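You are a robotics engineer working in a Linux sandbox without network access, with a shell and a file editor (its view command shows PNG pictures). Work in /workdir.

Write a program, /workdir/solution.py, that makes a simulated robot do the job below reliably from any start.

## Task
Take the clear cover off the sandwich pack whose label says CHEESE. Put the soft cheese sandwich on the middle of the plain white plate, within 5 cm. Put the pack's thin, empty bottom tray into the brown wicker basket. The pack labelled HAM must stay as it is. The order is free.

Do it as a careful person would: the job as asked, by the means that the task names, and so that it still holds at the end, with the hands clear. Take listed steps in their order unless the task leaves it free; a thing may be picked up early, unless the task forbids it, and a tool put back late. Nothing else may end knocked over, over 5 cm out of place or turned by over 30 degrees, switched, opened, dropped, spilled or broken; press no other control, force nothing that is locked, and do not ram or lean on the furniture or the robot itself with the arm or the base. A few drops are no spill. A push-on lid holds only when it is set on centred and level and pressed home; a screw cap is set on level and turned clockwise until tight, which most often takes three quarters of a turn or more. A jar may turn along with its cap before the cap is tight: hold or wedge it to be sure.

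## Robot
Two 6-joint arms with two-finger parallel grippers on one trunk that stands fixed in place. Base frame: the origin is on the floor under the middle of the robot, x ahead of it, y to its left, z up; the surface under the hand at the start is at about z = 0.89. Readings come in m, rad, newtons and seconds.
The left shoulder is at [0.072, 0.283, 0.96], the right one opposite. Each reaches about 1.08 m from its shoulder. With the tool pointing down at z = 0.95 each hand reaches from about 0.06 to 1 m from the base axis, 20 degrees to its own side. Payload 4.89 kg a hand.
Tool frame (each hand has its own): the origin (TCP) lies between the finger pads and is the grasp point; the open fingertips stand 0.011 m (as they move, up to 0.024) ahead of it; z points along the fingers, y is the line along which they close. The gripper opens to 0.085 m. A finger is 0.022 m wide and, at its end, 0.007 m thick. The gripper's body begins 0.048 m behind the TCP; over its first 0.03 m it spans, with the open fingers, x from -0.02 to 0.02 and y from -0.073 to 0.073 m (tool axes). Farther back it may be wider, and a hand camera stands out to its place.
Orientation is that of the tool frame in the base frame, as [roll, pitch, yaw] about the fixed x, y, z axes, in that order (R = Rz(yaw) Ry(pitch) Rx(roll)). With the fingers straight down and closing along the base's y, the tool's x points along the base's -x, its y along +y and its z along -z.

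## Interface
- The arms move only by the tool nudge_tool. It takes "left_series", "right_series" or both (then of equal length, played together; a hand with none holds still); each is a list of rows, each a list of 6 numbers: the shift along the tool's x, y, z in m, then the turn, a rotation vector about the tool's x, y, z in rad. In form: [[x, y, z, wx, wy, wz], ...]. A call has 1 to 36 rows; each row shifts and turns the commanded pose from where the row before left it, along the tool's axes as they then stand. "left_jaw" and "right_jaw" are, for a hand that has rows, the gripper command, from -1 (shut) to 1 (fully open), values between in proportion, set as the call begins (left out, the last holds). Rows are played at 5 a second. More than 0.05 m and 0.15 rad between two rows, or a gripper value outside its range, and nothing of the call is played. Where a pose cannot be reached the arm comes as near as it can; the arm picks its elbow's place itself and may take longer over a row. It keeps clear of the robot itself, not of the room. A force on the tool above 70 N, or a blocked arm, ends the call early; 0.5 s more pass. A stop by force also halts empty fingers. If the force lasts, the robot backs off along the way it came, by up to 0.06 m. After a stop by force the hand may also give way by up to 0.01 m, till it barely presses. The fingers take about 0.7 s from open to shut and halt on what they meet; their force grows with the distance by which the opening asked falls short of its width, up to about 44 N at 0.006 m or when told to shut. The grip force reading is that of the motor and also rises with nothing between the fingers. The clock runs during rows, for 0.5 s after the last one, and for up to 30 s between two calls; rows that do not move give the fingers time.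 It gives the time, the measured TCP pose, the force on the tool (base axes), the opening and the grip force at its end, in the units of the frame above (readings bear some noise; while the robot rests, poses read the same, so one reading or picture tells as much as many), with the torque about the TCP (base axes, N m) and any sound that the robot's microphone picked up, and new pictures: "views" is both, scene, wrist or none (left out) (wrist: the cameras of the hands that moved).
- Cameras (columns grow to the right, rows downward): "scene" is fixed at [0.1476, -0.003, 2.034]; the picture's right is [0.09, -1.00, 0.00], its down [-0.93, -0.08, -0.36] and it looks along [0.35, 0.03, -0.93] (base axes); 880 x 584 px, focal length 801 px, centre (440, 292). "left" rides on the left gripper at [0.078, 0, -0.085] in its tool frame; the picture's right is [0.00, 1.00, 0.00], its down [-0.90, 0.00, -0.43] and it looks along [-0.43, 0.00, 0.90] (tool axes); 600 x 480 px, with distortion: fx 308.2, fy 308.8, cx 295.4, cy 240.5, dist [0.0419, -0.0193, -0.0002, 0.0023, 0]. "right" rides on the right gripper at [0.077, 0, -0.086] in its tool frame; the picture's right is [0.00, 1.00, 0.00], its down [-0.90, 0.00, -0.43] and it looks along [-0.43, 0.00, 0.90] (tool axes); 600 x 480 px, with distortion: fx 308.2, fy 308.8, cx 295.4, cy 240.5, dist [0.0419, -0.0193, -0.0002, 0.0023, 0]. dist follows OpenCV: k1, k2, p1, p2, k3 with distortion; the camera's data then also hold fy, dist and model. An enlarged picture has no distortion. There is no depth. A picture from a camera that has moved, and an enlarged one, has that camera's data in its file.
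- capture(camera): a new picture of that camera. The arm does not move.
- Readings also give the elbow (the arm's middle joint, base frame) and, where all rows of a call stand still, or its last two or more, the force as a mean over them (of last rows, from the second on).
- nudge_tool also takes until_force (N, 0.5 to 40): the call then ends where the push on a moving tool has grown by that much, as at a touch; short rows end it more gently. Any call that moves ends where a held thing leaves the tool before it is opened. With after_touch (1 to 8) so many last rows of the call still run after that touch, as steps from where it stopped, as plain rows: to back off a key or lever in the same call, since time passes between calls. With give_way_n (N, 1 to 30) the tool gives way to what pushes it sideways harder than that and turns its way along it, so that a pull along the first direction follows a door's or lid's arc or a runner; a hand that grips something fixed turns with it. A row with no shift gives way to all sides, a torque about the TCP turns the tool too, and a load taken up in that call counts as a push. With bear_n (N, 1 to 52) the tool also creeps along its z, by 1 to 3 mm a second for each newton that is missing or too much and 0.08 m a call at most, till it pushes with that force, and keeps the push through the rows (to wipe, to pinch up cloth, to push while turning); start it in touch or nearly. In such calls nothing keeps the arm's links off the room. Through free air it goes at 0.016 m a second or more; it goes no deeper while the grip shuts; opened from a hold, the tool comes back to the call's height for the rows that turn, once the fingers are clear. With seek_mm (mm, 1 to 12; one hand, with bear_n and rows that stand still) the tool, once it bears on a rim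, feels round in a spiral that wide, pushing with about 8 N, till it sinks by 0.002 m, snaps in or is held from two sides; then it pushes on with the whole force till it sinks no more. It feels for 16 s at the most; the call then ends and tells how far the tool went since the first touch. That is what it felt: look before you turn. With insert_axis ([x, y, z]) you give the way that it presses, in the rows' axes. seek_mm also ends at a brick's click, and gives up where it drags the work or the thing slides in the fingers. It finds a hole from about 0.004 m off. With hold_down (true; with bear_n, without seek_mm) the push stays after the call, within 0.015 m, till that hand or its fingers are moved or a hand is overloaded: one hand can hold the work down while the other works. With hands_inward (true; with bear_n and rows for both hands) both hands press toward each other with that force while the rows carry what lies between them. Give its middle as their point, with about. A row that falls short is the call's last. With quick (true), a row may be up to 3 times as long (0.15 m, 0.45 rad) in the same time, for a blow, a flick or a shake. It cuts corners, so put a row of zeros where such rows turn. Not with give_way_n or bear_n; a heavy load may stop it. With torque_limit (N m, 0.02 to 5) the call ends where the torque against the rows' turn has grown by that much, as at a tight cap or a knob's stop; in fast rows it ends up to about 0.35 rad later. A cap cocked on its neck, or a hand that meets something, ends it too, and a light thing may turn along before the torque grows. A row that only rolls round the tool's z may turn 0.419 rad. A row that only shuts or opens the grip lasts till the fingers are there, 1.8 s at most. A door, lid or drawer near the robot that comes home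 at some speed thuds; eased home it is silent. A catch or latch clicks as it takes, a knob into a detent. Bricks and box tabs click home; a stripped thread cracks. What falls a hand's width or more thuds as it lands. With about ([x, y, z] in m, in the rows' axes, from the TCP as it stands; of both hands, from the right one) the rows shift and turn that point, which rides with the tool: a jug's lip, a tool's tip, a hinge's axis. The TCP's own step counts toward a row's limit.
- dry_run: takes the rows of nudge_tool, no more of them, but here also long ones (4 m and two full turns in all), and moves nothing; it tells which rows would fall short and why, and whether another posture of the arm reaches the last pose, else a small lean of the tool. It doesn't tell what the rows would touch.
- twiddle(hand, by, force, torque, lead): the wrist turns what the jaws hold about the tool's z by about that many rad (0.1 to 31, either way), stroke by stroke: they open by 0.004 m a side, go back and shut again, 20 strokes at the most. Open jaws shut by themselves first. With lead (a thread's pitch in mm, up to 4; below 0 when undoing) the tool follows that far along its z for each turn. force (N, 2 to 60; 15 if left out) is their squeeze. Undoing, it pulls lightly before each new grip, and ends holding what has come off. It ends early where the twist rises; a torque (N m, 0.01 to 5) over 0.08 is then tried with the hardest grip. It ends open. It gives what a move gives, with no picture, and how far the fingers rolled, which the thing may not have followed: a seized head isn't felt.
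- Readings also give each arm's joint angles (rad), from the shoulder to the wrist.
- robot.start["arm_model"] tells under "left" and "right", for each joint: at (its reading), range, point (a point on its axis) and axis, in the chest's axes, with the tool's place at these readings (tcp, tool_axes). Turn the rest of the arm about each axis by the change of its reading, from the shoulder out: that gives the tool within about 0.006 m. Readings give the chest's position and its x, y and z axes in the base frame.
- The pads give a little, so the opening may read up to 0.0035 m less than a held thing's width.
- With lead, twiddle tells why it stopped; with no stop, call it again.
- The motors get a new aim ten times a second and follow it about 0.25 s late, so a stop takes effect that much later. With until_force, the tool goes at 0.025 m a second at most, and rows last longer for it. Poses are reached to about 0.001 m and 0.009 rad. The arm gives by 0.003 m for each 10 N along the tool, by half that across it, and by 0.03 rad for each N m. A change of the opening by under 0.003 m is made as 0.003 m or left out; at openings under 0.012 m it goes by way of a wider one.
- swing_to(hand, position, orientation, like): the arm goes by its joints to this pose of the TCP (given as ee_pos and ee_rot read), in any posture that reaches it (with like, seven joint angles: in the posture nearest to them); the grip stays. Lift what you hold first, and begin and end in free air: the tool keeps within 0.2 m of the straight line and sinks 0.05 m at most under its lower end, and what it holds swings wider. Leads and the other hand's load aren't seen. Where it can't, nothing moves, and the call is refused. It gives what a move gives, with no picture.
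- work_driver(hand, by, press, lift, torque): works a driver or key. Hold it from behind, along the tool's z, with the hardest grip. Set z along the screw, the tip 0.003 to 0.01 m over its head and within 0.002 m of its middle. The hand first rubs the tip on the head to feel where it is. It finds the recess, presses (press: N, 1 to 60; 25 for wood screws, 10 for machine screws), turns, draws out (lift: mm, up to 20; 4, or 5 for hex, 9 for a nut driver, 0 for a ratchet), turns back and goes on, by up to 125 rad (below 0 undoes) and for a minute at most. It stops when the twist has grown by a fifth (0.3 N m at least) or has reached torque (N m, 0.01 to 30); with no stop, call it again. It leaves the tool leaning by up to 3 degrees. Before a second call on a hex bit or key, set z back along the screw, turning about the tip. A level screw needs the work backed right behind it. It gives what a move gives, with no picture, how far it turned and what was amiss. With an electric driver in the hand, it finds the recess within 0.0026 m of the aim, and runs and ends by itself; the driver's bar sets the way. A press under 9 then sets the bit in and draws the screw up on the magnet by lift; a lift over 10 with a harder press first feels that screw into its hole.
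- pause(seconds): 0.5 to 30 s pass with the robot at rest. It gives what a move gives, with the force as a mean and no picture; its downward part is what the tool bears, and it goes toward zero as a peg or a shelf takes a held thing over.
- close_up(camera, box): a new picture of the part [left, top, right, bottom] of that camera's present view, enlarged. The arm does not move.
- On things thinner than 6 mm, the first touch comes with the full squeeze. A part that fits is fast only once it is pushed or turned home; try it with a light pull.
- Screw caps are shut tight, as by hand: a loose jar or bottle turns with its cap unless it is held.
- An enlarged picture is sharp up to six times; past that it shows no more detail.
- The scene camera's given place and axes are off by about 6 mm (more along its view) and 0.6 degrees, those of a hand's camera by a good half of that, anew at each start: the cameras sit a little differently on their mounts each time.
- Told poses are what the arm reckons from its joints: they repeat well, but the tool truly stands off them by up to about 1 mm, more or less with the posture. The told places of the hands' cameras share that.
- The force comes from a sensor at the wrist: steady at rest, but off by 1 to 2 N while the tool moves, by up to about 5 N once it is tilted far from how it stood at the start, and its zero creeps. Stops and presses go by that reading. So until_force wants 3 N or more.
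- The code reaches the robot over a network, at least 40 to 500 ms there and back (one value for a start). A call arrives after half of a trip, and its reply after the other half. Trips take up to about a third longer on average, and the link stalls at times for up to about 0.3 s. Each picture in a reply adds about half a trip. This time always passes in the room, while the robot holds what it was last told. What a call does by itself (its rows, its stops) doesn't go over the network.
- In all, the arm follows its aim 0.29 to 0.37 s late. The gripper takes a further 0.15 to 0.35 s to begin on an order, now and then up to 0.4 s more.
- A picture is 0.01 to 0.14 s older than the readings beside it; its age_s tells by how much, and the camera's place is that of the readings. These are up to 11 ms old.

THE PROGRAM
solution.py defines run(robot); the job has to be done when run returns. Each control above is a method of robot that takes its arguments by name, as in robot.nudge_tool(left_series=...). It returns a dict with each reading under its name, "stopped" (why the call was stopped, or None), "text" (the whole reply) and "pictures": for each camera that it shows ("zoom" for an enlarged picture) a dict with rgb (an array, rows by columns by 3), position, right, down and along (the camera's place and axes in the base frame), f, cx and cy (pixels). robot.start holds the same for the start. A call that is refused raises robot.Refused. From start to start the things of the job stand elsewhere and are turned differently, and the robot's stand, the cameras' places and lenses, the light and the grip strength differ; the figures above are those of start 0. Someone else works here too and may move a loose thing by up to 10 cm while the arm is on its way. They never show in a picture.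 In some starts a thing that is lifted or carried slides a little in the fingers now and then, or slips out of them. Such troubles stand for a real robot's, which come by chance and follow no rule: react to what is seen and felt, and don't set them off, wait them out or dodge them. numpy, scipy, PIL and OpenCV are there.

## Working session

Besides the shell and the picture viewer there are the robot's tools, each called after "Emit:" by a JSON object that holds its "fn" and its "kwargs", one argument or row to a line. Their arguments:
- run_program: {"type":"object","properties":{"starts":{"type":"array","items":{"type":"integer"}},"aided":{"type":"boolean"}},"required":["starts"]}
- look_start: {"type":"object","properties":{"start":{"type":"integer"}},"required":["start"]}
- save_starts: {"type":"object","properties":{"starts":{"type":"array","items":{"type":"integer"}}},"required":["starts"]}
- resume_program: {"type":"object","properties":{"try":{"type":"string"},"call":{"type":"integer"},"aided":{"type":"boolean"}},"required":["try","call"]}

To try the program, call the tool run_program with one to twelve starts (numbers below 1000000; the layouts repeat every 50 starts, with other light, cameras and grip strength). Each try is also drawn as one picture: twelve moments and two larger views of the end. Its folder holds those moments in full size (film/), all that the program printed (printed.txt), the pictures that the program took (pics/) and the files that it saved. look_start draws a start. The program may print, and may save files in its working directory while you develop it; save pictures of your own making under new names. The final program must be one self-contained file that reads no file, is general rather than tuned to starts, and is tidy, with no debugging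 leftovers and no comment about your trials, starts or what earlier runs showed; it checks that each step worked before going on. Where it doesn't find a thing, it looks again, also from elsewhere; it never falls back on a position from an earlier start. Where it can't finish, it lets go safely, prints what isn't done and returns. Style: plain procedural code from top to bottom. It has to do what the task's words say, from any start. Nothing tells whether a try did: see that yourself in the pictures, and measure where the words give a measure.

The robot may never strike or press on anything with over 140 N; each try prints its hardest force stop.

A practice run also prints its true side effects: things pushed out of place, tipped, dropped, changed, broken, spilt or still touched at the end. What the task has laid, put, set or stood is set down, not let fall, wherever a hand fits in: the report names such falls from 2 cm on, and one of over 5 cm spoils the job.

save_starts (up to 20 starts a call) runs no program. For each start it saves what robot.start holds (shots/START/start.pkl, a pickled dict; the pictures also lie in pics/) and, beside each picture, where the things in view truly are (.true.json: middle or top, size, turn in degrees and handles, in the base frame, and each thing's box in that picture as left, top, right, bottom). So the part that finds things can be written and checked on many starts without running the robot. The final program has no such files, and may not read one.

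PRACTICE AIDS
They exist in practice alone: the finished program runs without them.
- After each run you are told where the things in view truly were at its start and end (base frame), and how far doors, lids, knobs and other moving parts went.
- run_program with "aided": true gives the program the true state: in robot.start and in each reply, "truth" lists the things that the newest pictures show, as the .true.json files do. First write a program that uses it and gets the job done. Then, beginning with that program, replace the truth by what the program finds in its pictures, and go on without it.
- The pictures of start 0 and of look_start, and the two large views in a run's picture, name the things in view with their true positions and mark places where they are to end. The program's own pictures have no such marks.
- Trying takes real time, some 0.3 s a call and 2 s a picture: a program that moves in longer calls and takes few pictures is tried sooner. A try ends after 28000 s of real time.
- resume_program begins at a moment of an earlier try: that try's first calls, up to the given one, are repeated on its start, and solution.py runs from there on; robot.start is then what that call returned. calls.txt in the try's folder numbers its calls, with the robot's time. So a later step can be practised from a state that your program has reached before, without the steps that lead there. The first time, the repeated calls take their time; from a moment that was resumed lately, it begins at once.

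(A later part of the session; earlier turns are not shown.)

```bash
cd /workdir; cat prog.py; cat dev.py; cat mk2.sh; ls runs | tail -20
```

```text
"""Opens the CHEESE pack, puts the sandwich on the white plate and the empty tray into the wicker basket.

The cover is snapped onto a tray that is too flat to be held from above. So the pack is first set with one end
over the counter's edge, where the right hand takes the tray from the front while the left lifts the cover off.

A pose of a thing is (x, y, yaw in degrees, lift above where it would stand on the counter).
"""
from types import SimpleNamespace

import cv2
import numpy as np
from scipy.optimize import minimize
from scipy.spatial.transform import Rotation

TOP = 0.89            # height of the counter
CLEAR = TOP + 0.15    # from this height on, a hand passes over the things of the job
OPEN = 0.085
OVERHANG = 0.048      # how far the tray's end sticks out over the edge while the cover is taken off
EDGE_YAW = 15         # the pack's heading there, which keeps the level right hand off the trunk
SHOULDER = {'left': np.array([0.06, 0.42, 0.96]), 'right': np.array([0.06, -0.42, 0.96])}
REST = {'left': (0.42, 0.35, 0), 'right': (0.42, -0.35, 0)}
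LOOKOUTS = {'left': [(0.50, 0.15, 0), (0.50, 0.35, 0), (0.45, 0.0, -20), (0.58, 0.20, 0)],
            'right': [(0.50, -0.15, 0), (0.55, -0.35, 0), (0.42, -0.05, 20), (0.62, -0.20, 0)]}
LEVEL_POSTURE = [0.56, -0.24, 0.0, 2.13, 0.32, -1.87, 0.0]
DOWN_POSTURE = [0.4, 0.0, 0.0, 1.5, 1.5, 1.57, 0.4]
SWING_POINT = np.array([0.45, -0.12, 1.15])


# ------------------------------------------------------------------ shapes

def heading(yaw):
    return np.array([np.cos(np.radians(yaw)), np.sin(np.radians(yaw))])


def nearest_yaw(yaw, to=0.0):
    """Of the two opposite headings of a line, the one nearer to the given heading."""
    return (yaw - to + 90) % 180 - 90 + to


def apart(a, b):
    return float(np.hypot(a[0] - b[0], a[1] - b[1]))


def same_pose(a, b, shift=0.004, turn=3):
    return apart(a, b) < shift and abs(nearest_yaw(a[2] - b[2])) < turn


def ahead(at, distance):
    return at + np.r_[heading(at[2]) * distance, 0, 0]


def place(points, at):
    """Points of a thing's own frame, in the base frame."""
    c, s = heading(at[2])
    out = np.array(points, float)
    out[..., :2] = out[..., :2] @ np.array([[c, s], [-s, c]]) + np.asarray(at[:2])
    out[..., 2:] += at[3]
    return out


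def box_outline(length, width, corner, z):
    """Rows of x, y, z and the inward normal along the straight sides of a level rectangle."""
    rows = []
    for side in (-1, 1):
        rows += [(x, side * width / 2, z, 0, -side) for x in np.linspace(-1, 1, 18) * (length / 2 - corner)]
        rows += [(side * length / 2, y, z, -side, 0) for y in np.linspace(-1, 1, 12) * (width / 2 - corner)]
    return np.array(rows)


def round_outline(radius, z):
    rays = np.array([heading(angle) for angle in range(0, 360, 6)])
    return np.c_[rays * radius, np.full(len(rays), z), -rays]


# Each kind of thing: its footprint (half length, half width, rounding), the hand's height for looking at it,
# the picture layer that its outline shows in, and for those that are picked up, the grip's height and width.
COVER = SimpleNamespace(name='cover', size=(0.088, 0.038, 0), view=TOP + 0.18, grip=TOP + 0.053, width=0.066,
                        outline=box_outline(0.168, 0.076, 0.003, TOP + 0.001), layer='pale', step=0.002,
                        contrast=0.15, good=0.62)
TRAY = SimpleNamespace(name='tray', size=(0.081, 0.035, 0), view=TOP + 0.16, grip=TOP + 0.0175, width=0.070,
                       outline=box_outline(0.162, 0.070, 0.008, TOP + 0.008), layer='pale', step=0.002,
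                       contrast=0.12, good=0.72)
BASKET = SimpleNamespace(name='basket', size=(0.110, 0.069, 0.025), view=TOP + 0.26,
                         outline=box_outline(0.270, 0.188, 0.025, TOP + 0.091), layer='warm', step=0.003,
                         contrast=0.15, good=0.7)
PLATE = SimpleNamespace(name='plate', size=(0, 0, 0.1), view=TOP + 0.20, outline=round_outline(0.099, TOP + 0.019),
                        layer='light', step=0.003, contrast=0.3, good=0.7)
SANDWICH = SimpleNamespace(name='sandwich', size=(0.063, 0.026, 0), view=TOP + 0.16, grip=TOP + 0.035, good=0.78)
BREAD = [(side * x, z) for side in (-1, 1) for x, z in ((0.063, 0.0), (0.063, 0.006), (0.008, 0.056))]
STANDING = np.array([(x, y, TOP + z) for x, z in BREAD for y in (-0.0245, 0.0245)])
TRAY_HEIGHT = 0.009
PLATE_FLOOR = 0.0115
BASKET_FLOOR = 0.007


# ------------------------------------------------------------------ pictures

def camera_axes(pic):
    return np.array([pic['right'], pic['down'], pic['along']], float).T


def picture(job, camera, reply):
    """A camera's picture with its colour cast and mounting offset taken out, and the layers that things show in."""
    pic = reply['pictures'][camera]
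    logs = np.log(cv2.GaussianBlur(pic['rgb'].astype(np.float32), (0, 0), 0.8) + 6)
    red, green, blue = np.moveaxis(logs, 2, 0)
    if camera not in job.cast:
        job.cast[camera] = [float(np.percentile(colour - blue, 30)) for colour in (red, green)]
    warm, yellow = red - blue - job.cast[camera][0], green - blue - job.cast[camera][1]
    return dict(pic, position=pic['position'] + camera_axes(pic) @ job.mount[camera],
                gap=job.now.get(camera + '_finger_gap'), light=green, warm=warm,
                brown=np.minimum(warm, 2.2 * yellow), pale=blue - 1.2 * warm)


def project(pic, points):
    """Pixels of base-frame points, and whether each is in view and not behind the fingers."""
    rel = (np.asarray(points, float) - pic['position']) @ camera_axes(pic)
    depth = np.maximum(rel[..., 2], 1e-3)
    x, y = rel[..., 0] / depth, rel[..., 1] / depth
    seen = depth > 0.01
    if pic['gap'] is not None:
        between = (np.abs(x) < pic['gap'] / 0.25 - 0.035) & (y < 0.62)
        beside = (np.abs(x) > pic['gap'] / 0.25 + 0.04 + 1.1 * y) & (y < 0.36)
        seen &= (y < 0.11) | between | beside
    if 'dist' in pic:
        k1, k2, p1, p2, k3 = pic['dist']
        r = np.minimum(x * x + y * y, 2.5)
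        gain = 1 + r * (k1 + r * (k2 + r * k3))
        x, y = (x * gain + 2 * p1 * x * y + p2 * (r + 2 * x * x),
                y * gain + 2 * p2 * x * y + p1 * (r + 2 * y * y))
    u, v = pic['cx'] + pic['f'] * x, pic['cy'] + pic.get('fy', pic['f']) * y
    rows, cols = pic['rgb'].shape[:2]
    seen &= (u > 2) & (u < cols - 3) & (v > 2) & (v < rows - 3)
    return np.stack([u, v], -1).astype(np.float32), seen


def sample(pic, layer, points):
    """A layer's values at a table of base-frame points, and which of them are in view."""
    pixels, seen = project(pic, points)
    return cv2.remap(pic[layer], pixels, None, cv2.INTER_LINEAR, borderMode=cv2.BORDER_REPLICATE), seen


def level_grid(centre, z, cells, step):
    """A square table of points at height z; rows run along x, columns along y."""
    ticks = np.arange(-cells, cells + 1) * step
    x, y = np.meshgrid(centre[0] + ticks, centre[1] + ticks, indexing='ij')
    return np.dstack([x, y, np.full_like(x, z)])


def settle(cost, start, scale):
    """The numbers near start with the least cost; scale is the size of a first step in each."""
    n = len(start)
    found = minimize(lambda change: cost(start + change * scale) + 0.02 * change @ change, np.zeros(n),
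                     method='Nelder-Mead',
                     options=dict(initial_simplex=np.r_[np.zeros((1, n)), np.eye(n)], xatol=0.03, fatol=0.01))
    return start + found.x * scale


def across_outline(pic, kind, at, depths):
    """The kind's layer at these depths inside each point of its outline, and which points are in view."""
    inward = np.c_[kind.outline[:, 3:], np.zeros(len(kind.outline))]
    values, seen = sample(pic, kind.layer, place([kind.outline[:, :3] + depth * inward for depth in depths], at))
    return values, seen.all(0)


def fit_outline(pic, kind, guess):
    """The pose near the guess that fits best, how well the seen part fits (up to 1), and the share that is seen."""
    def rises(at):
        values, seen = across_outline(pic, kind, at, kind.step * np.array([1.2, 0.6, -0.6, -1.2]))
        return (values[:2] - values[2:]).mean(0)[seen] / kind.contrast

    at = settle(lambda at: -np.tanh(rises(at) / 3).sum(), np.array(guess, float),
                np.array([kind.step, kind.step, 0 if kind is PLATE else 1, 2 * kind.step]))
    rise = rises(at)
    return at, np.tanh(rise).sum() / max(len(rise), 1), len(rise) / len(kind.outline)


def scan_outline(pic, kind, centre, reach, coarse=1.0, skip=None):
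    """Like fit_outline, but tries every heading and every place within reach of the centre."""
    step = kind.step * coarse
    near = int(reach / step)
    far = near + int(np.hypot(*kind.outline[:, :2].T).max() / step) + 2
    grid = level_grid(centre, kind.outline[0, 2] + centre[3], far, step)
    image, seen = sample(pic, kind.layer, grid)
    if skip is not None:
        seen &= distance_to(COVER, skip, grid) > 0.004
    gx, gy = np.gradient(cv2.GaussianBlur(image, (0, 0), 1.0))
    scale = seen / np.sqrt(gx * gx + gy * gy + (0.2 * kind.contrast) ** 2)
    gx, gy = gx * scale, gy * scale
    best, guess = -np.inf, None
    for yaw in [0] if kind is PLATE else range(-90, 90, 3):
        cells = np.rint(place(kind.outline[:, :2], (0, 0, yaw, 0)) / step).astype(int) + far - near
        total = np.zeros((2 * near + 1, 2 * near + 1), np.float32)
        for (i, j), (nx, ny) in zip(cells, place(kind.outline[:, 3:], (0, 0, yaw, 0)).tolist()):
            window = np.s_[i:i + 2 * near + 1, j:j + 2 * near + 1]
            match = gx[window] * nx + gy[window] * ny
            total += match * match * match
        if total.max() > best:
            cell = np.array(np.unravel_index(total.argmax(), total.shape))
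            best, guess = total.max(), np.r_[centre[:2] + (cell - near) * step, yaw, centre[3]]
    return fit_outline(pic, kind, guess)


def brown_patches(pic, grid, level):
    """The brown or orange patches on a level grid, as masks, and which of its points are in view."""
    brown, seen = sample(pic, 'brown', grid)
    mask = ((cv2.GaussianBlur(brown, (0, 0), 1.0) > level) & seen).astype(np.uint8)
    mask = cv2.morphologyEx(mask, cv2.MORPH_OPEN, np.ones((3, 3), np.uint8))
    count, labels = cv2.connectedComponents(cv2.morphologyEx(mask, cv2.MORPH_CLOSE, np.ones((5, 5), np.uint8)))
    return [labels == k for k in range(1, count)], seen


def fit_sandwich(job, pic, centre, reach):
    """The pose at which a sandwich covers an orange patch best, and their overlap (up to 1)."""
    step, z, eye = 0.0015, TOP + 0.03, pic['position']
    grid = level_grid(centre, z, int((reach + 0.08) / step), step)
    patches, seen = brown_patches(pic, grid, 0.5)

    def overlap(at, patch):
        rays = place(STANDING, np.r_[at, centre[3]]) - eye
        shadow = (eye[:2] + rays[:, :2] * (z - eye[2]) / rays[:, 2:] - grid[0, 0, :2]) / step
        mask = cv2.fillConvexPoly(np.zeros(patch.shape, np.uint8), cv2.convexHull(np.int32(shadow[:, ::-1] * 16)),
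                                  1, shift=4) > 0
        return np.count_nonzero(mask & patch) / np.count_nonzero((mask & seen) | patch)

    best = (centre, 0.0)
    for patch in patches:
        if 0.002 < patch.sum() * step ** 2 < 0.02:
            starts = [np.r_[grid[patch][:, :2].mean(0), yaw] for yaw in range(-90, 90, 10)] + [centre[:3]]
            at = settle(lambda at: -100 * overlap(at, patch), max(starts, key=lambda at: overlap(at, patch)),
                        np.array([0.004, 0.004, 4]))
            best = max(best, (np.r_[at, centre[3]], overlap(at, patch)), key=lambda found: found[1])
    return best


def has_flange(pic, at):
    """Whether the outline at this pose is the cover's whitish band rather than the tray's evenly clear face."""
    values, seen = across_outline(pic, TRAY, at, (0.001, 0.002, 0.003, 0.008, 0.010))
    return seen.any() and np.median((values[:3].max(0) - values[3:].mean(0))[seen]) > 0.3


def is_plain(pic, at):
    """Whether the plate at this pose has one colour all round."""
    warm, seen = across_outline(pic, SimpleNamespace(outline=PLATE.outline, layer='warm'), at, (0.009, 0.016, 0.024))
    return seen.any() and np.mean(np.abs(warm[:, seen] - np.median(warm[:, seen])) < 0.12) > 0.8


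def spot(job, pic, kind, centre, reach, coarse=1.0):
    """The pose of the thing of this kind within reach of the centre, or None."""
    if kind is SANDWICH:
        at, fit = fit_sandwich(job, pic, centre, reach)
        return at if fit > kind.good else None
    at, fit, seen = scan_outline(pic, kind, centre, reach, coarse)
    if kind is TRAY and has_flange(pic, at):
        at, fit, seen = scan_outline(pic, kind, centre, reach, coarse, skip=at)
    if fit < kind.good or seen < 0.35 or abs(at[3] - centre[3]) > 0.035 or (kind is PLATE and not is_plain(pic, at)):
        return None
    return at


def sightings(job, pic, kind):
    """Rough poses at which a picture from afar may show a thing of this kind, the nearest first."""
    middle = np.array([0.68, 0.0, 0.0, 0.0])
    if kind is PLATE:
        found = [spot(job, pic, kind, middle, 0.55, coarse=2)]
    elif kind is TRAY:
        found = [spot(job, pic, kind, np.r_[middle[0] - 0.05, y, 0, 0], 0.3, coarse=1.25) for y in (-0.3, 0.2)]
    else:
        step = 0.004
        grid = level_grid(middle, TOP + 0.05, int(0.65 / step), step)
        least, most = (0.012, 0.08) if kind is BASKET else (0.0006, 0.012)
        found = [np.r_[grid[patch][:, :2].mean(0), 0, 0] for patch in brown_patches(pic, grid, 0.42)[0]
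                 if least < patch.sum() * step ** 2 < most]
        if kind is COVER:
            fits = [scan_outline(pic, kind, at + (0, 0, 0, TRAY_HEIGHT), 0.07, coarse=1.5) for at in found]
            found = [np.r_[at[:3], TRAY_HEIGHT] for at, fit, seen in fits if fit * seen > 0.55]
    return sorted((at for at in found if at is not None and 0.3 < at[0] < 1.05), key=lambda at: apart(at, (0, 0)))


def read_label(pic, at):
    """The word that heads the label of the pack at this pose, or None."""
    step = 0.0004
    down, across = np.meshgrid(np.arange(0.025, 0.075, step), np.arange(0.03, -0.03, -step), indexing='ij')
    slope = np.dstack([-0.70 * down, across, TOP + 0.080 - 0.71 * down])
    ends = [sample(pic, 'rgb', place(slope, at + (0, 0, turn, 0)))[0][..., 2] for turn in (0, 180)]
    scores = {None: 0.68}
    for word, width in (('CHEESE', 84), ('HAM', 52)):
        ink = cv2.putText(np.zeros((80, 400), np.uint8), word, (10, 60), cv2.FONT_HERSHEY_SIMPLEX, 2, 255, 8)
        x, y, w, h = cv2.boundingRect(ink)
        ink = cv2.resize(ink[y:y + h, x:x + w], (width, 16), interpolation=cv2.INTER_AREA)
        ink = cv2.GaussianBlur(np.pad(ink, ((4, 2), ((94 - width) // 2,) * 2)), (0, 0), 1.3)
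        scores[word] = max(cv2.matchTemplate(end, 255 - ink, cv2.TM_CCOEFF_NORMED).max() for end in ends)
    return max(scores, key=scores.get)


def spot_edge(pic):
    """The x at which the plain floor gives way to the veined counter top, or None."""
< truncated lines 299-639 >
...[2]))], 0.025)
    if opening < OPEN:
        set_jaws(job, hand, OPEN)


# ------------------------------------------------------------------ the cover

def edge_pose(job):
    """Where the pack is to stand for opening: one end over the edge, clear of plate and basket."""
    poses = np.array([ahead(np.array([job.edge - OVERHANG, y, EDGE_YAW, TRAY_HEIGHT]), TRAY.size[0])
                      for y in np.arange(-0.22, -0.075, 0.01)])
    return poses[np.argmin(20 * crowding(job, COVER, poses, (PLATE, BASKET)) + np.abs(poses[:, 1] + 0.12))]


def bring_pack_to_edge(job):
    """Sets the shut pack at the edge with the right hand. Returns its pose there, or None."""
    for _ in range(7):
        pack = locate(job, 'right', COVER)
        if pack is None:
            break
        pack[3] = TRAY_HEIGHT
        note_moved(job, job.view)
        goal = edge_pose(job)
        overhang = job.edge - ahead(pack, -TRAY.size[0])[0]
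        if abs(overhang - OVERHANG - 0.002) < 0.008 and same_pose(pack, goal, 0.025, 6):
            return pack
        goal[2] = nearest_yaw(goal[2], pack[2])
        via = via_point(job, 'right', COVER, pack, goal, (PLATE, BASKET))
        if grasp(job, 'right', COVER, pack):
            z = COVER.grip + TRAY_HEIGHT
            if carry(job, 'right', [(pack, z + 0.008), (via, z + 0.008), (goal, z + 0.008)]):
                lower(job, 'right', goal, z, 0.01, 0.003)
            release(job, 'right', COVER, TRAY_HEIGHT)
    return None


def swing(job, rotation, posture):
    job.now = job.robot.swing_to(hand='right', position=SWING_POINT.tolist(), like=posture,
                                 orientation=rotation.as_euler('xyz').tolist())


def at_tray_end(pack, depth, z=TOP - 0.004):
    """The level right hand's pose with its grasp point this deep past the tray's free end."""
    return np.r_[ahead(pack, depth - TRAY.size[0])[:2], z], level(pack[2])


def reach_for_tray_end(job, pack):
    """Turns the right hand level and puts its open fingers round the tray's end, below the cover's flange."""
    move(job, 'right', [(SWING_POINT, upright(0))])
    swing(job, level(pack[2]), LEVEL_POSTURE)
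    job.level_at = pack
    if not move(job, 'right', [at_tray_end(pack, -0.035, CLEAR), at_tray_end(pack, -0.035)], 0.03):
        return False
    if move(job, 'right', [at_tray_end(pack, 0.008)], 0.005, until_force=4):
        return True
    return apart(tool_pose(job, 'right')[0], at_tray_end(pack, 0.008)[0]) < 0.008


def withdraw_from_tray_end(job):
    """Backs the level right hand off the tray and turns it down again."""
    if job.level_at is not None:
        pack, job.level_at = job.level_at, None
        if job.now['right_finger_gap'] < OPEN - 0.004:
            set_jaws(job, 'right', OPEN)
        move(job, 'right', [at_tray_end(pack, -0.035), at_tray_end(pack, -0.035, CLEAR),
                            (SWING_POINT, level(pack[2]))], 0.03)
        swing(job, upright(0), DOWN_POSTURE)
        rest(job, 'right')


def unsnap(job, pack):
    """With the cover in the left hand, grips the tray's end and parts the two; tells whether they came apart."""
    def on_tray():
        return abs(job.now['right_finger_gap'] - TRAY.width) < 0.003 and job.now['right_grasp_force'] > 5

    set_jaws(job, 'right', TRAY.width - 0.004)
    parted = on_tray()
    if parted:
        parted = move(job, 'left', [above('left', pack, COVER.grip + TRAY_HEIGHT + 0.012)], 0.005, until_force=35)
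        parted = 'pop' in job.now['text'] or (parted and on_tray() and holds(job, 'left'))
    set_jaws(job, 'right', OPEN)
    return parted


def cover_spot(job):
    """A free place for the cover, as near as can be to where the pack stood."""
    poses = poses_around(job.home, 0.2, 0.01)
    cost = 30 * (crowding(job, COVER, poses, (PLATE, BASKET, TRAY)) + out_of_reach('left', poses))
    return poses[np.argmin(cost + np.hypot(*(poses - job.home)[:, :2].T))]


def take_cover_off(job):
    for _ in range(5):
        pack = bring_pack_to_edge(job)
        if pack is None:
            return False
        job.at['tray'], job.at['sandwich'] = pack * (1, 1, 1, 0), pack
        done = False
        if reach_for_tray_end(job, pack):
            seen = close_in(job, 'left', COVER, pack)
            note_moved(job, job.view)
            goal, high = cover_spot(job), COVER.grip + TRAY_HEIGHT + 0.072
            if seen is not None and same_pose(seen, pack, 0.007) and grasp(job, 'left', COVER, pack):
                if unsnap(job, pack):
                    done = carry(job, 'left', [(pack, high), (goal, high), (goal, COVER.grip + 0.02)])
                    if done:
                        lower(job, 'left', goal, COVER.grip - 0.001, 0.015, 0.004)
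                else:
                    lower(job, 'left', pack, COVER.grip + TRAY_HEIGHT, 0.01, 0.004)
                release(job, 'left', COVER)
                cover = locate(job, 'left', COVER)
                done = cover is not None and apart(cover, pack) > 0.13
        rest(job, 'left')
        withdraw_from_tray_end(job)
        if done:
            return True
    return False


# ------------------------------------------------------------------ the sandwich

def support_height(job, at):
    """How high above the counter the sandwich stands at this place."""
    if distance_to(PLATE, job.at['plate'], at) < 0:
        return PLATE_FLOOR
    return TRAY_HEIGHT if distance_to(TRAY, job.at['tray'], at) < 0 else 0.0


def put_sandwich_on_plate(job):
    for attempt in range(7):
        plate = locate(job, 'left', PLATE)
        sandwich = None if plate is None else locate(job, 'left', SANDWICH)
        if sandwich is None:
            return False
        if apart(sandwich, plate) < 0.03:
            return True
        sandwich[3] = support_height(job, sandwich)
        goal, high = np.r_[plate[:2], sandwich[2], 0], SANDWICH.grip + 0.036
        via = via_point(job, 'left', SANDWICH, sandwich, goal, (COVER, BASKET))
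        if grasp(job, 'left', SANDWICH, sandwich):
            stops = [(sandwich, high), (via, high), (goal, high)]
            for _ in range(3):
                if not carry(job, 'left', stops, views='wrist'):
                    break
                plate = spot(job, picture(job, 'left', job.now), PLATE, goal, 0.12)
                if plate is None or apart(plate, goal) < 0.012:
                    break
                goal = np.r_[plate[:2], goal[2:]]
                stops = [(goal, high)]
            if holds(job, 'left'):
                lower(job, 'left', goal, SANDWICH.grip + PLATE_FLOOR - 0.002, 0.015, 0.003)
            release(job, 'left', SANDWICH, PLATE_FLOOR, opening=0.075)
    return False


# ------------------------------------------------------------------ the tray

def rising_spot(job, tray, basket):
    """Where the tray is raised on its way to the basket: well back from the edge and with room round it."""
    poses = poses_around(tray, 0.2, 0.01)
    shares = np.linspace(0.2, 1, 5)[:, None, None]
    lack = crowding(job, TRAY, tray + shares * (poses - tray), (COVER, BASKET, PLATE)).mean(0)
    way = np.hypot(*(poses - tray)[:, :2].T) * 1.2 + np.hypot(*(poses - basket)[:, :2].T)
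    return poses[np.argmin(way + 30 * lack + 5 * np.maximum(job.edge + 0.09 - poses[:, 0], 0))]


def lower_tray_into_basket(job, basket):
    """With the tray over the basket, follows the basket if it has been moved and sets the tray on its floor."""
    for _ in range(5):
        pic = picture(job, 'right', job.now)
        seen = spot(job, pic, BASKET, basket, 0.12)
        if seen is not None and same_pose(seen, basket, 0.008, 3):
            if (carry(job, 'right', [(basket, TRAY.grip + 0.112)]) and
                    lower(job, 'right', basket, TRAY.grip + BASKET_FLOOR - 0.003, 0.018)):
                return
            stops = [(under_hand(job, 'right'), TOP + 0.18), (basket, TOP + 0.18)]
        elif seen is not None:
            basket = np.r_[seen[:2], nearest_yaw(seen[2], basket[2]), 0]
            stops = [(basket, TOP + 0.18)]
        else:
            stops = [(ahead(basket, -0.035), BASKET.view)]
        job.at['basket'] = basket
        if not holds(job, 'right') or not carry(job, 'right', stops, views='wrist'):
            return
    lower(job, 'right', basket, TRAY.grip, 0.02)


def put_tray_in_basket(job):
    for _ in range(8):
        basket = locate(job, 'right', BASKET)
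        if basket is None:
            return False
        if shows_tray_inside(job.view, basket):
            return True
        tray = locate(job, 'right', TRAY)
        if tray is None:
            return False
        tray[3] = basket[3] = 0.0
        basket[2] = nearest_yaw(basket[2], 0.2 * tray[2])
        note_moved(job, job.view)
        rise = rising_spot(job, tray, basket)
        if grasp(job, 'right', TRAY, tray):
            low, high = TRAY.grip + 0.012, TOP + 0.18
            if carry(job, 'right', [(tray, low), (rise, low), (rise, CLEAR), (basket, high)], views='wrist'):
                lower_tray_into_basket(job, basket)
            release(job, 'right', TRAY, opening=0.080)
    return False


# ------------------------------------------------------------------ the job

def clear_hands(job):
    """Sets down whatever is still held and takes both hands away from the things."""
    if job.level_at is not None:
        set_jaws(job, 'right', OPEN)
    for hand in ('left', 'right'):
        if hand == 'right':
            withdraw_from_tray_end(job)
        if job.now[hand + '_finger_gap'] < OPEN - 0.004:
            if holds(job, hand):
                lower(job, hand, under_hand(job, hand), TRAY.grip, 1.0)
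            set_jaws(job, hand, OPEN)
        rest(job, hand)


def run(robot):
    job = SimpleNamespace(robot=robot, now=robot.start, at={}, cast={}, level_at=None,
                          mount={camera: np.zeros(3) for camera in ('scene', 'left', 'right')})
    to_do = ['take the cover off the CHEESE pack', 'put the sandwich on the plate', 'put the tray into the basket']
    try:
        if survey(job) and take_cover_off(job):
            to_do.pop(0)
            if put_sandwich_on_plate(job):
                to_do.pop(0)
                rest(job, 'left')
                if put_tray_in_basket(job):
                    to_do.pop(0)
    except robot.Refused as refusal:
        print('The robot refused a call:', refusal)
    clear_hands(job)
    print('Not done: ' + '; '.join(to_do) + '.' if to_do else 'The job is done.')


# ======== development wrapper ========
import pickle, sys, warnings
warnings.simplefilter('ignore')
np.set_printoptions(precision=4, suppress=True, linewidth=200)
_D = dict(log=[], pics=[], K={}, n=0, job=None)
_run = run
def _say(*a): _D['log'].append('%3d %6.1f ' % (_D['n'], _D.get('clock', 0)) + ' '.join(str(x) for x in a))
def _note(r, name):
    K = _D['K']
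    st = [f.f_code.co_name for f in _frames()]
    if 'clock' in r: _D['clock'] = r['clock']; _D['r'] = r
    for t in r.get('truth', []):
        n = t['name']
        if n in ('sandwich pack', 'sandwich pack cover') and t['centre'][1] > 0.4 and t['centre'][0] > 0.69 and t.get('yaw') == -96: continue
        if n in ('side plate', 'wicker basket', 'ham sandwich') and n in K and np.linalg.norm(np.subtract(t['centre'], K[n]['centre'])) > 0.003:
            _say('! MOVED', n, K[n]['centre'], K[n].get('yaw'), t['centre'], t.get('yaw'))
        K[n] = t
    for c, p in r.get('pictures', {}).items():
        _D['pics'].append(dict(p, cam=c, K=dict(K), tag='/'.join(st[::-1]), n=_D['n'], gap=_D['r'].get(c + '_finger_gap'), rgb=cv2.imencode('.jpg', p['rgb'], [1, 97])[1],
                               mount=None if _D['job'] is None else _D['job'].mount[c].copy()))
    if 'clock' in r:
        heard = [l for l in r['text'].split('\n') if l.startswith('heard')]
        _say('!' if heard or (r['stopped'] and 'as was asked' not in r['stopped']) else '.', '<'.join(st[:4]), 'L', r['left_ee_pos'], r['left_finger_gap'], r['left_grasp_force'], 'R', r['right_ee_pos'], r['right_finger_gap'], r['right_grasp_force'], (r['stopped'] or '')[:90], *heard)
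    return r
def _frames():
    f = sys._getframe(2)
    while f is not None and f.f_code.co_name != 'run':
        if not f.f_code.co_name.startswith(('_', '<')): yield f
        f = f.f_back
class _Robot:
    def __init__(s, r): s.r = r; s.Refused = r.Refused; s.start = _note(r.start, 'start')
    def __getattr__(s, n):
        def _call(**k):
            _D['n'] += 1
            return _note(getattr(s.r, n)(**k), n)
        return _call
_NAMES = dict(cover='sandwich pack cover', tray='sandwich pack', basket='wicker basket', plate='side plate', sandwich='cheese sandwich')
def _true(kind):
    t = _D['K'].get(_NAMES[kind.name])
    if t is None: return None
    yaw = t.get('yaw', 0) + (90 if kind.name in ('cover', 'tray') else 0); c = np.array(t['centre'][:2])
    if 'corners' in t:
        q = np.array(t['corners']); d = max(q[0] - q[1], q[1] - q[2], key=np.linalg.norm); yaw = np.degrees(np.arctan2(d[1], d[0])); c = q.mean(0)[:2]
    if kind.name == 'cover': c = c + 0.004 * heading(yaw)
    return np.r_[c, yaw, 0]
def _wrap(name):
    f = globals()[name]
    def _w(*a, **k):
        if a and isinstance(a[0], SimpleNamespace) and hasattr(a[0], 'robot'): _D['job'] = a[0]
        out = f(*a, **k)
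        kind = next((x for x in a if isinstance(x, SimpleNamespace) and hasattr(x, 'name')), SANDWICH if name == 'fit_sandwich' else None)
        at = out[0] if isinstance(out, tuple) else out; e = ''
        if kind is not None and isinstance(at, np.ndarray) and _true(kind) is not None and name != 'via_point':
            T = _true(kind); e = 'err %.1f %.1f %.1f' % (*(1000 * (at - T)[:2]), 0 if kind is PLATE else nearest_yaw(at[2] - T[2]))
        shown = out if not isinstance(out, tuple) else ' '.join(str(np.round(x, 4 if isinstance(x, np.ndarray) else 2)) for x in out)
        if name == 'calibrate': e = str(a[0].mount[a[1]] * 1000)
        _say('!' if name in _LOUD and (out is None or out is False) else '-', name, kind.name if kind else '', shown, e)
        return out
    globals()[name] = _w
_LOUD = ('close_in', 'grasp', 'carry', 'calibrate', 'unsnap', 'reach_for_tray_end', 'still_there', 'lower', 'bring_pack_to_edge', 'read_label', 'find_edge')
for _n in _LOUD + ('fit_outline', 'fit_sandwich', 'spot_edge', 'shows_tray_inside', 'has_flange', 'via_point', 'cover_spot', 'rising_spot', 'survey'):
    if _n in globals(): _wrap(_n)
def run(robot):
    try: _run(_Robot(robot))
    finally:
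        pickle.dump((_D['log'], _D['pics'], 0), open('data.pkl', 'wb'))
        open('log.txt', 'w').write('\n'.join(_D['log']) + '\n')
#!/bin/bash
cat prog.py dev.py $1 > solution.py; python -m py_compile solution.py
025_start0
026_start6
027_start11
027_start14
027_start17
027_start2
027_start20
027_start23
027_start5
027_start8
028_start1
028_start26
028_start29
028_start32
028_start33
028_start9
029_start0
029_start1
029_start2
029_start6
```

```bash
cd /workdir; sed -n 295,645p prog.py
```

```text
def spot_edge(pic):
    """The x at which the plain floor gives way to the veined counter top, or None."""
    grid = level_grid(pic['position'], TOP, 150, 0.0015)
    warm, seen = sample(pic, 'warm', grid)
    warm = cv2.GaussianBlur(warm, (0, 0), 1.5)
    count = seen.sum(1)
    veins = (np.minimum(np.abs(warm - cv2.blur(warm, (41, 1))), 0.06) * seen).sum(1) / np.maximum(count, 1)
    row = max((i for i in range(12, len(veins) - 24) if count[i - 12] > 100),
              key=lambda i: veins[i:i + 24].mean() - veins[i - 12:i].mean())
    if veins[row:row + 24].mean() < 2 * veins[row - 12:row].mean():
        return None
    gx, gy = np.gradient(cv2.GaussianBlur(sample(pic, 'light', grid)[0], (0, 0), 1.0))
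    line = (gx * gx / (gx * gx + gy * gy + 0.015 ** 2) * seen).sum(1)
    return grid[row - 4 + np.argmax(line[row - 4:row + 5]), 0, 0]


def shows_tray_inside(pic, basket):
    """Whether a tray-sized pale patch lies within the basket's rim while the rim itself is bare."""
    step = 0.002
    grid = level_grid(basket, BASKET.outline[0, 2], 85, step)
    warm, seen = sample(pic, 'warm', grid)
    pale = cv2.GaussianBlur(warm, (0, 0), 1.5) < 0.36
    depth = -distance_to(BASKET, basket, grid)
    rim = seen & (depth > 0.004) & (depth < 0.010)
    return np.sum(pale & seen & (depth > 0.012)) * step ** 2 > 0.002 and pale[rim].mean() < 0.04


# ------------------------------------------------------------------ room on the counter

def distance_to(kind, at, points):
    """How far points lie outside a thing's footprint (below 0: inside)."""
    local = (points[..., 0] - at[0] + 1j * (points[..., 1] - at[1])) * np.exp(-1j * np.radians(at[2]))
    x, y = np.abs(local.real) - kind.size[0], np.abs(local.imag) - kind.size[1]
    return np.hypot(np.maximum(x, 0), np.maximum(y, 0)) + np.minimum(np.maximum(x, y), 0) - kind.size[2]


def crowding(job, kind, poses, others):
    """By how much a gripped thing at each of these poses lacks room from the others and from the edge."""
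    length, width = kind.size[:2]
    body = [x * length + 1j * y * width for x in (-1, -0.5, 0, 0.5, 1) for y in (-1, 0, 1)] + [0.065j, -0.065j]
    points = poses[..., :1] + 1j * poses[..., 1:2] + np.exp(1j * np.radians(poses[..., 2:3])) * np.array(body)
    points = np.stack([points.real, points.imag], -1)
    lack = np.maximum(job.edge + 0.025 - poses[..., 0], 0)
    for other in others:
        lack = lack + np.maximum(0.025 - distance_to(other, job.at[other.name], points).min(-1), 0)
    return lack


def out_of_reach(hand, poses):
    return np.maximum(np.hypot(poses[..., 0] - SHOULDER[hand][0], poses[..., 1] - SHOULDER[hand][1]) - 0.85, 0)


def poses_around(at, reach, step):
    grid = level_grid(at, at[2], int(reach / step), step).reshape(-1, 3)
    return np.c_[grid, np.zeros(len(grid))]


def via_point(job, hand, kind, start, goal, others):
    """The pose by way of which a thing goes low over the counter from start to goal, short and with room."""
    vias = poses_around((start + goal) / 2, 0.2, 0.02)
    shares = np.linspace(0, 1, 12)[:, None, None]
    cost = 10 * out_of_reach(hand, vias)
    for end in (start, goal):
        length = np.hypot(*(vias - end)[:, :2].T)
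        cost += length * (1 + 0.2 * length + 200 * crowding(job, kind, end + shares * (vias - end), others).mean(0))
    return vias[np.argmin(cost)]


# ------------------------------------------------------------------ moving

def tool_pose(job, hand):
    return np.array(job.now[hand + '_ee_pos']), Rotation.from_euler('xyz', job.now[hand + '_ee_rot'])


def upright(yaw):
    """The tool pointing down, with its camera looking along this heading."""
    return Rotation.from_euler('yz', [180, yaw], degrees=True)


def level(yaw):
    """The tool pointing along this heading, with its camera on top."""
    return Rotation.from_euler('yz', [270, yaw + 180], degrees=True)


def above(hand, at, z):
    """The tool's pose over a thing: upright, or leaning outward as far as the arm's reach asks."""
    position = np.array([at[0], at[1], z])
    out = position - SHOULDER[hand]
    axis = np.array([out[1], -out[0], 0]) / np.hypot(*out[:2])
    for lean in np.radians(np.arange(40)):
        rotation = Rotation.from_rotvec(axis * lean) * upright(at[2])
        wrist = out - rotation.apply([0, 0, 0.242])
        span = np.sqrt(max(wrist[:2] @ wrist[:2] - 0.127 ** 2, 0))
        if np.hypot(span - 0.1 * np.cos(lean), wrist[2] - 0.1 * np.sin(lean)) < 0.80:
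            break
    return position, rotation


def move(job, hand, poses, pace=0.04, **options):
    """Takes the tool through the poses in straight lines; tells whether it got there without a stop."""
    position, rotation = tool_pose(job, hand)
    rows = []
    for goal, goal_rotation in poses:
        turn = (rotation.inv() * goal_rotation).as_rotvec()
        count = int(max(np.linalg.norm(goal - position) / pace, np.linalg.norm(turn) / 0.14)) + 1
        for _ in range(count):
            rows.append(np.r_[rotation.inv().apply(goal - position) / count, turn / count].tolist())
            rotation = rotation * Rotation.from_rotvec(turn / count)
        position = goal
    if 'views' in options:
        rows.append([0.0] * 6)
    for first in range(0, len(rows), 36):
        job.now = job.robot.nudge_tool(**{hand + '_series': rows[first:first + 36]}, **options)
        if job.now['stopped']:
            return False
    return np.linalg.norm(tool_pose(job, hand)[0] - position) < 0.008


def set_jaws(job, hand, opening, wait=1):
    job.now = job.robot.nudge_tool(**{hand + '_series': [[0.0] * 6] * wait, hand + '_jaw': opening / OPEN * 2 - 1})


def holds(job, hand):
    return job.now[hand + '_grasp_force'] > 1.2 and 'left the tool' not in (job.now['stopped'] or '')


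def under_hand(job, hand, lift=0.0):
    position, rotation = tool_pose(job, hand)
    back = rotation.apply([1, 0, 0])
    return np.array([position[0], position[1], np.degrees(np.arctan2(-back[1], -back[0])), lift])


def travel(job, hand, at, z, **options):
    """Takes the hand over a place, rising clear of the things on the counter first."""
    low = tool_pose(job, hand)[0][2] < CLEAR - 0.005
    rise = [above(hand, under_hand(job, hand), CLEAR)] if low else []
    return move(job, hand, rise + [above(hand, at, z)], **options)


def rest(job, hand):
    travel(job, hand, REST[hand], TOP + 0.26)


def view_from(job, hand, at, z):
    travel(job, hand, at, z, views='wrist')
    return picture(job, hand, job.now)


def lower(job, hand, at, z, slack, pace=0.005, **options):
    """Lowers the tool till it touches or is at z; tells whether it came within slack of z."""
    for _ in range(2):
        move(job, hand, [above(hand, at, z)], pace, until_force=3.5, **options)
        if tool_pose(job, hand)[0][2] < z + slack:
            return True
        if 'left the tool' in (job.now['stopped'] or ''):
            break
    return False


# ------------------------------------------------------------------ finding things

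def close_in(job, hand, kind, guess):
    """Looks at a thing from above till two looks agree. Returns its pose, or None."""
    misses = 0
    for _ in range(7):
        guess = np.r_[guess[:2], nearest_yaw(guess[2], 0.2 * under_hand(job, hand)[2]), guess[3]]
        back = 0.035 if kind is BASKET else 0.0
        job.view = view_from(job, hand, ahead(guess, -back), kind.view + 0.05 * misses * (kind is not BASKET))
        at = spot(job, job.view, kind, guess, 0.14 + 0.04 * misses)
        if at is None:
            misses += 1
            if misses > 1:
                break
        elif same_pose(at, guess):
            return np.r_[at[:2], nearest_yaw(at[2], guess[2]), at[3]]
        else:
            guess = np.r_[at[:3], guess[3]]
    return None


def overviews(job, hand):
    """Pictures of the counter from ever new places."""
    yield from job.first_views
    for lookout in LOOKOUTS[hand]:
        yield view_from(job, hand, lookout, TOP + 0.27)
        yield picture(job, 'scene', job.robot.capture(camera='scene'))


def guesses(job, hand, kind):
    """Places where a thing may be: where it was last, then wherever it is sighted."""
    if kind.name in job.at:
        yield job.at[kind.name]
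    for pic in overviews(job, hand):
        for at in sightings(job, pic, kind):
            if out_of_reach(hand, at) < 0.15:
                yield at


def locate(job, hand, kind):
    """Finds a thing, notes its pose and leaves the hand above it. Returns the pose, or None."""
    for guess in guesses(job, hand, kind):
        at = close_in(job, hand, kind, guess)
        if at is not None:
            job.at[kind.name] = at
            return at
    print(f'The {kind.name} is nowhere to be seen.')
    return None


def note_moved(job, pic):
    """Updates the plate's and the basket's poses where a picture shows that they have been moved."""
    for kind in (PLATE, BASKET):
        _, fit, seen = fit_outline(pic, kind, job.at[kind.name])
        at = spot(job, pic, kind, job.at[kind.name], 0.11) if fit < 0.6 or seen < 0.2 else None
        if at is not None:
            job.at[kind.name] = at


def calibrate(job, hand, kind, at, lift):
    """Finds how the hand's camera sits on its mount, from two turned views of a thing of known height."""
    rows, seen_at = [], []
    for turn in (-50, 50):
        pic = view_from(job, hand, (at[0], at[1], at[2] + turn), kind.view)
        found = spot(job, pic, kind, at, 0.03)
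        if found is None:
            return False
        rows.append(np.c_[np.eye(3)[:, :2], -camera_axes(pic)])
        seen_at += [found[0], found[1], found[3] - lift]
    solved, misfit = np.linalg.lstsq(np.vstack(rows), seen_at, rcond=None)[:2]
    still = spot(job, view_from(job, hand, at, kind.view), kind, at, 0.03)
    if still is None or apart(still, at) > 0.003 or misfit[0] > 0.004 ** 2:
        return False
    job.mount[hand] += solved[2:]
    return True


def find_cheese_pack(job):
    """Reads the labels of the packs, the nearest first. Returns the hand that is over the CHEESE pack, or None."""
    others = []
    for hand in ('right', 'left'):
        for guess in guesses(job, hand, COVER):
            if all(apart(guess, other) > 0.07 for other in others):
                at = close_in(job, hand, COVER, guess)
                word = None if at is None else read_label(job.view, at)
                if word == 'CHEESE':
                    job.at['cover'] = at
                    return hand
                if word is not None:
                    others.append(at)
        rest(job, hand)
    print('No pack labelled CHEESE is to be seen.')
    return None


def find_edge(job):
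    """The x of the counter's front edge, measured with the camera right over it, or None."""
    for x, y in ((0.45, -0.14), (0.38, -0.20), (0.52, -0.08), (0.32, -0.14)):
        rough = spot_edge(view_from(job, 'right', (x, y, 0), TOP + 0.26))
        if rough is not None:
            edge = spot_edge(view_from(job, 'right', (rough + 0.088, y, 0), CLEAR))
            if edge is not None and abs(edge - rough) < 0.03:
                return edge
    print("The counter's edge is not to be seen.")
    return None


def survey(job):
    """Finds the things of the job and the counter's edge, and calibrates both hand cameras on the way."""
    job.first_views = [picture(job, camera, job.now) for camera in ('scene', 'right', 'left')]
    rest(job, 'left')
    hand = find_cheese_pack(job)
    if hand is None:
        return False
    if hand == 'left':
        rest(job, 'left')
    for _ in range(3):
        at = locate(job, 'right', COVER)
        if at is None or calibrate(job, 'right', COVER, at, TRAY_HEIGHT):
            break
    job.edge = find_edge(job)
    if job.edge is None or locate(job, 'right', BASKET) is None:
        return False
    rest(job, 'right')
    for _ in range(3):
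        at = locate(job, 'left', PLATE)
        if at is None or calibrate(job, 'left', PLATE, at, 0.0):
            break
    rest(job, 'left')
    job.first_views = []
    job.home = job.at['cover']
    return 'plate' in job.at


# ------------------------------------------------------------------ picking up and setting down

def still_there(job, hand, kind, at):
    """Whether the hand's newest picture shows the thing at this pose."""
    pic = picture(job, hand, job.now)
    found, fit = (fit_sandwich(job, pic, at, 0.03) if kind is SANDWICH else fit_outline(pic, kind, at))[:2]
    return fit > kind.good - 0.1 and same_pose(found, at, 0.008, 6)


def squeeze_gently(job, hand):
    """Closes the fingers in small steps till they hold a soft thing, well short of denting it."""
    for opening in np.arange(0.056, 0.03, -0.0032):
        set_jaws(job, hand, opening, wait=2)
        if job.now[hand + '_grasp_force'] > 2.8:
            return True
    return False


def grasp(job, hand, kind, at):
    """Grips a thing that lies under the hand; tells whether the hand holds it."""
    z = kind.grip + at[3]
    near = z + (0.048 if kind is COVER else 0.04)
    ready = move(job, hand, [above(hand, at, near)], 0.03, views='wrist') and still_there(job, hand, kind, at)
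    if ready and kind is COVER:
        ready = lower(job, hand, at, z, 0.004)
    elif ready:
        ready = lower(job, hand, at, z, 0.003, views='wrist') and still_there(job, hand, kind, at)
    if not ready:
        return False
    if kind is SANDWICH:
        gripped = squeeze_gently(job, hand)
    else:
        set_jaws(job, hand, kind.width - 0.006)
        gripped = abs(job.now[hand + '_finger_gap'] - kind.width) < 0.003 and holds(job, hand)
    if not gripped:
        set_jaws(job, hand, OPEN)
    return gripped


def carry(job, hand, stops, **options):
    """Carries the held thing through (pose, height) stops; tells whether the hand still holds it."""
    move(job, hand, [above(hand, at, z) for at, z in stops], 0.035, **options)
    return holds(job, hand)


def release(job, hand, kind, lift=0.0, opening=OPEN):
    """Opens the hand, notes where the thing should now be, and rises clear of it."""
    job.at[kind.name] = under_hand(job, hand, lift)
    set_jaws(job, hand, opening)
    move(job, hand, [above(hand, job.at[kind.name], max(CLEAR, tool_pose(job, hand)[0][2]))], 0.025)
    if opening < OPEN:
        set_jaws(job, hand, OPEN)


# ------------------------------------------------------------------ the cover

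def edge_pose(job):
```

```bash
cd /workdir; for s in 0 1 2 6; do echo == $s; grep '!' runs/029_start$s/log.txt | cut -c1-260; done
```

```text
== 0
 37   82.9 ! move<unsnap<take_cover_off L [0.3823, -0.1179, 0.9639] 0.0661 33.8 R [0.3116, -0.1367, 0.8858] 0.07 21.5  heard: pop
== 1
 38   86.3 ! move<unsnap<take_cover_off L [0.3794, -0.1198, 0.9636] 0.0659 17.9 R [0.3088, -0.1372, 0.8864] 0.0699 17.8  heard: pop
 71  162.1 ! move<carry<put_tray_in_basket L [0.4193, 0.349, 1.1491] 0.0853 0.1 R [0.7236, -0.2929, 1.0655] 0.0636 0.2 stopped in row 19 (right hand): the held thing left the tool; the commanded pose is now th
 71  162.1 ! carry  False 
 77  170.4 ! close_in tray None 
 83  186.9 ! move<carry<put_tray_in_basket L [0.4194, 0.349, 1.149] 0.0853 0.1 R [0.6283, -0.2807, 1.0501] 0.0649 0.1 stopped in row 15 (right hand): the held thing left the tool; the commanded pose is now th
 83  186.9 ! carry  False 
 95  218.8 ! move<lower<lower_tray_into_basket<put_tray_in_basket L [0.4196, 0.349, 1.149] 0.0853 0.0 R [0.7633, -0.3003, 0.9386] 0.0645 0.0 stopped in row 17 (right hand): the held thing left the tool; the commanded pose is now th
 95  218.8 ! lower  False 
== 2
 38   84.1 ! move<unsnap<take_cover_off L [0.4315, -0.1191, 0.9641] 0.066 18.0 R [0.3618, -0.1375, 0.8864] 0.0701 18.6  heard: pop
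 74  165.7 ! move<lower<lower_tray_into_basket<put_tray_in_basket L [0.4201, 0.3507, 1.1496] 0.0852 0.0 R [0.7662, -0.4066, 0.9492] 0.0643 0.0 stopped in row 15 (right hand): the held thing left the tool; the commanded pose is now th
 74  165.7 ! lower  False 
== 6
 45  101.2 ! set_jaws<unsnap<take_cover_off L [0.4808, -0.1193, 0.9518] 0.0659 18.5 R [0.4099, -0.1389, 0.8852] 0.0698 18.2  heard: pop
```

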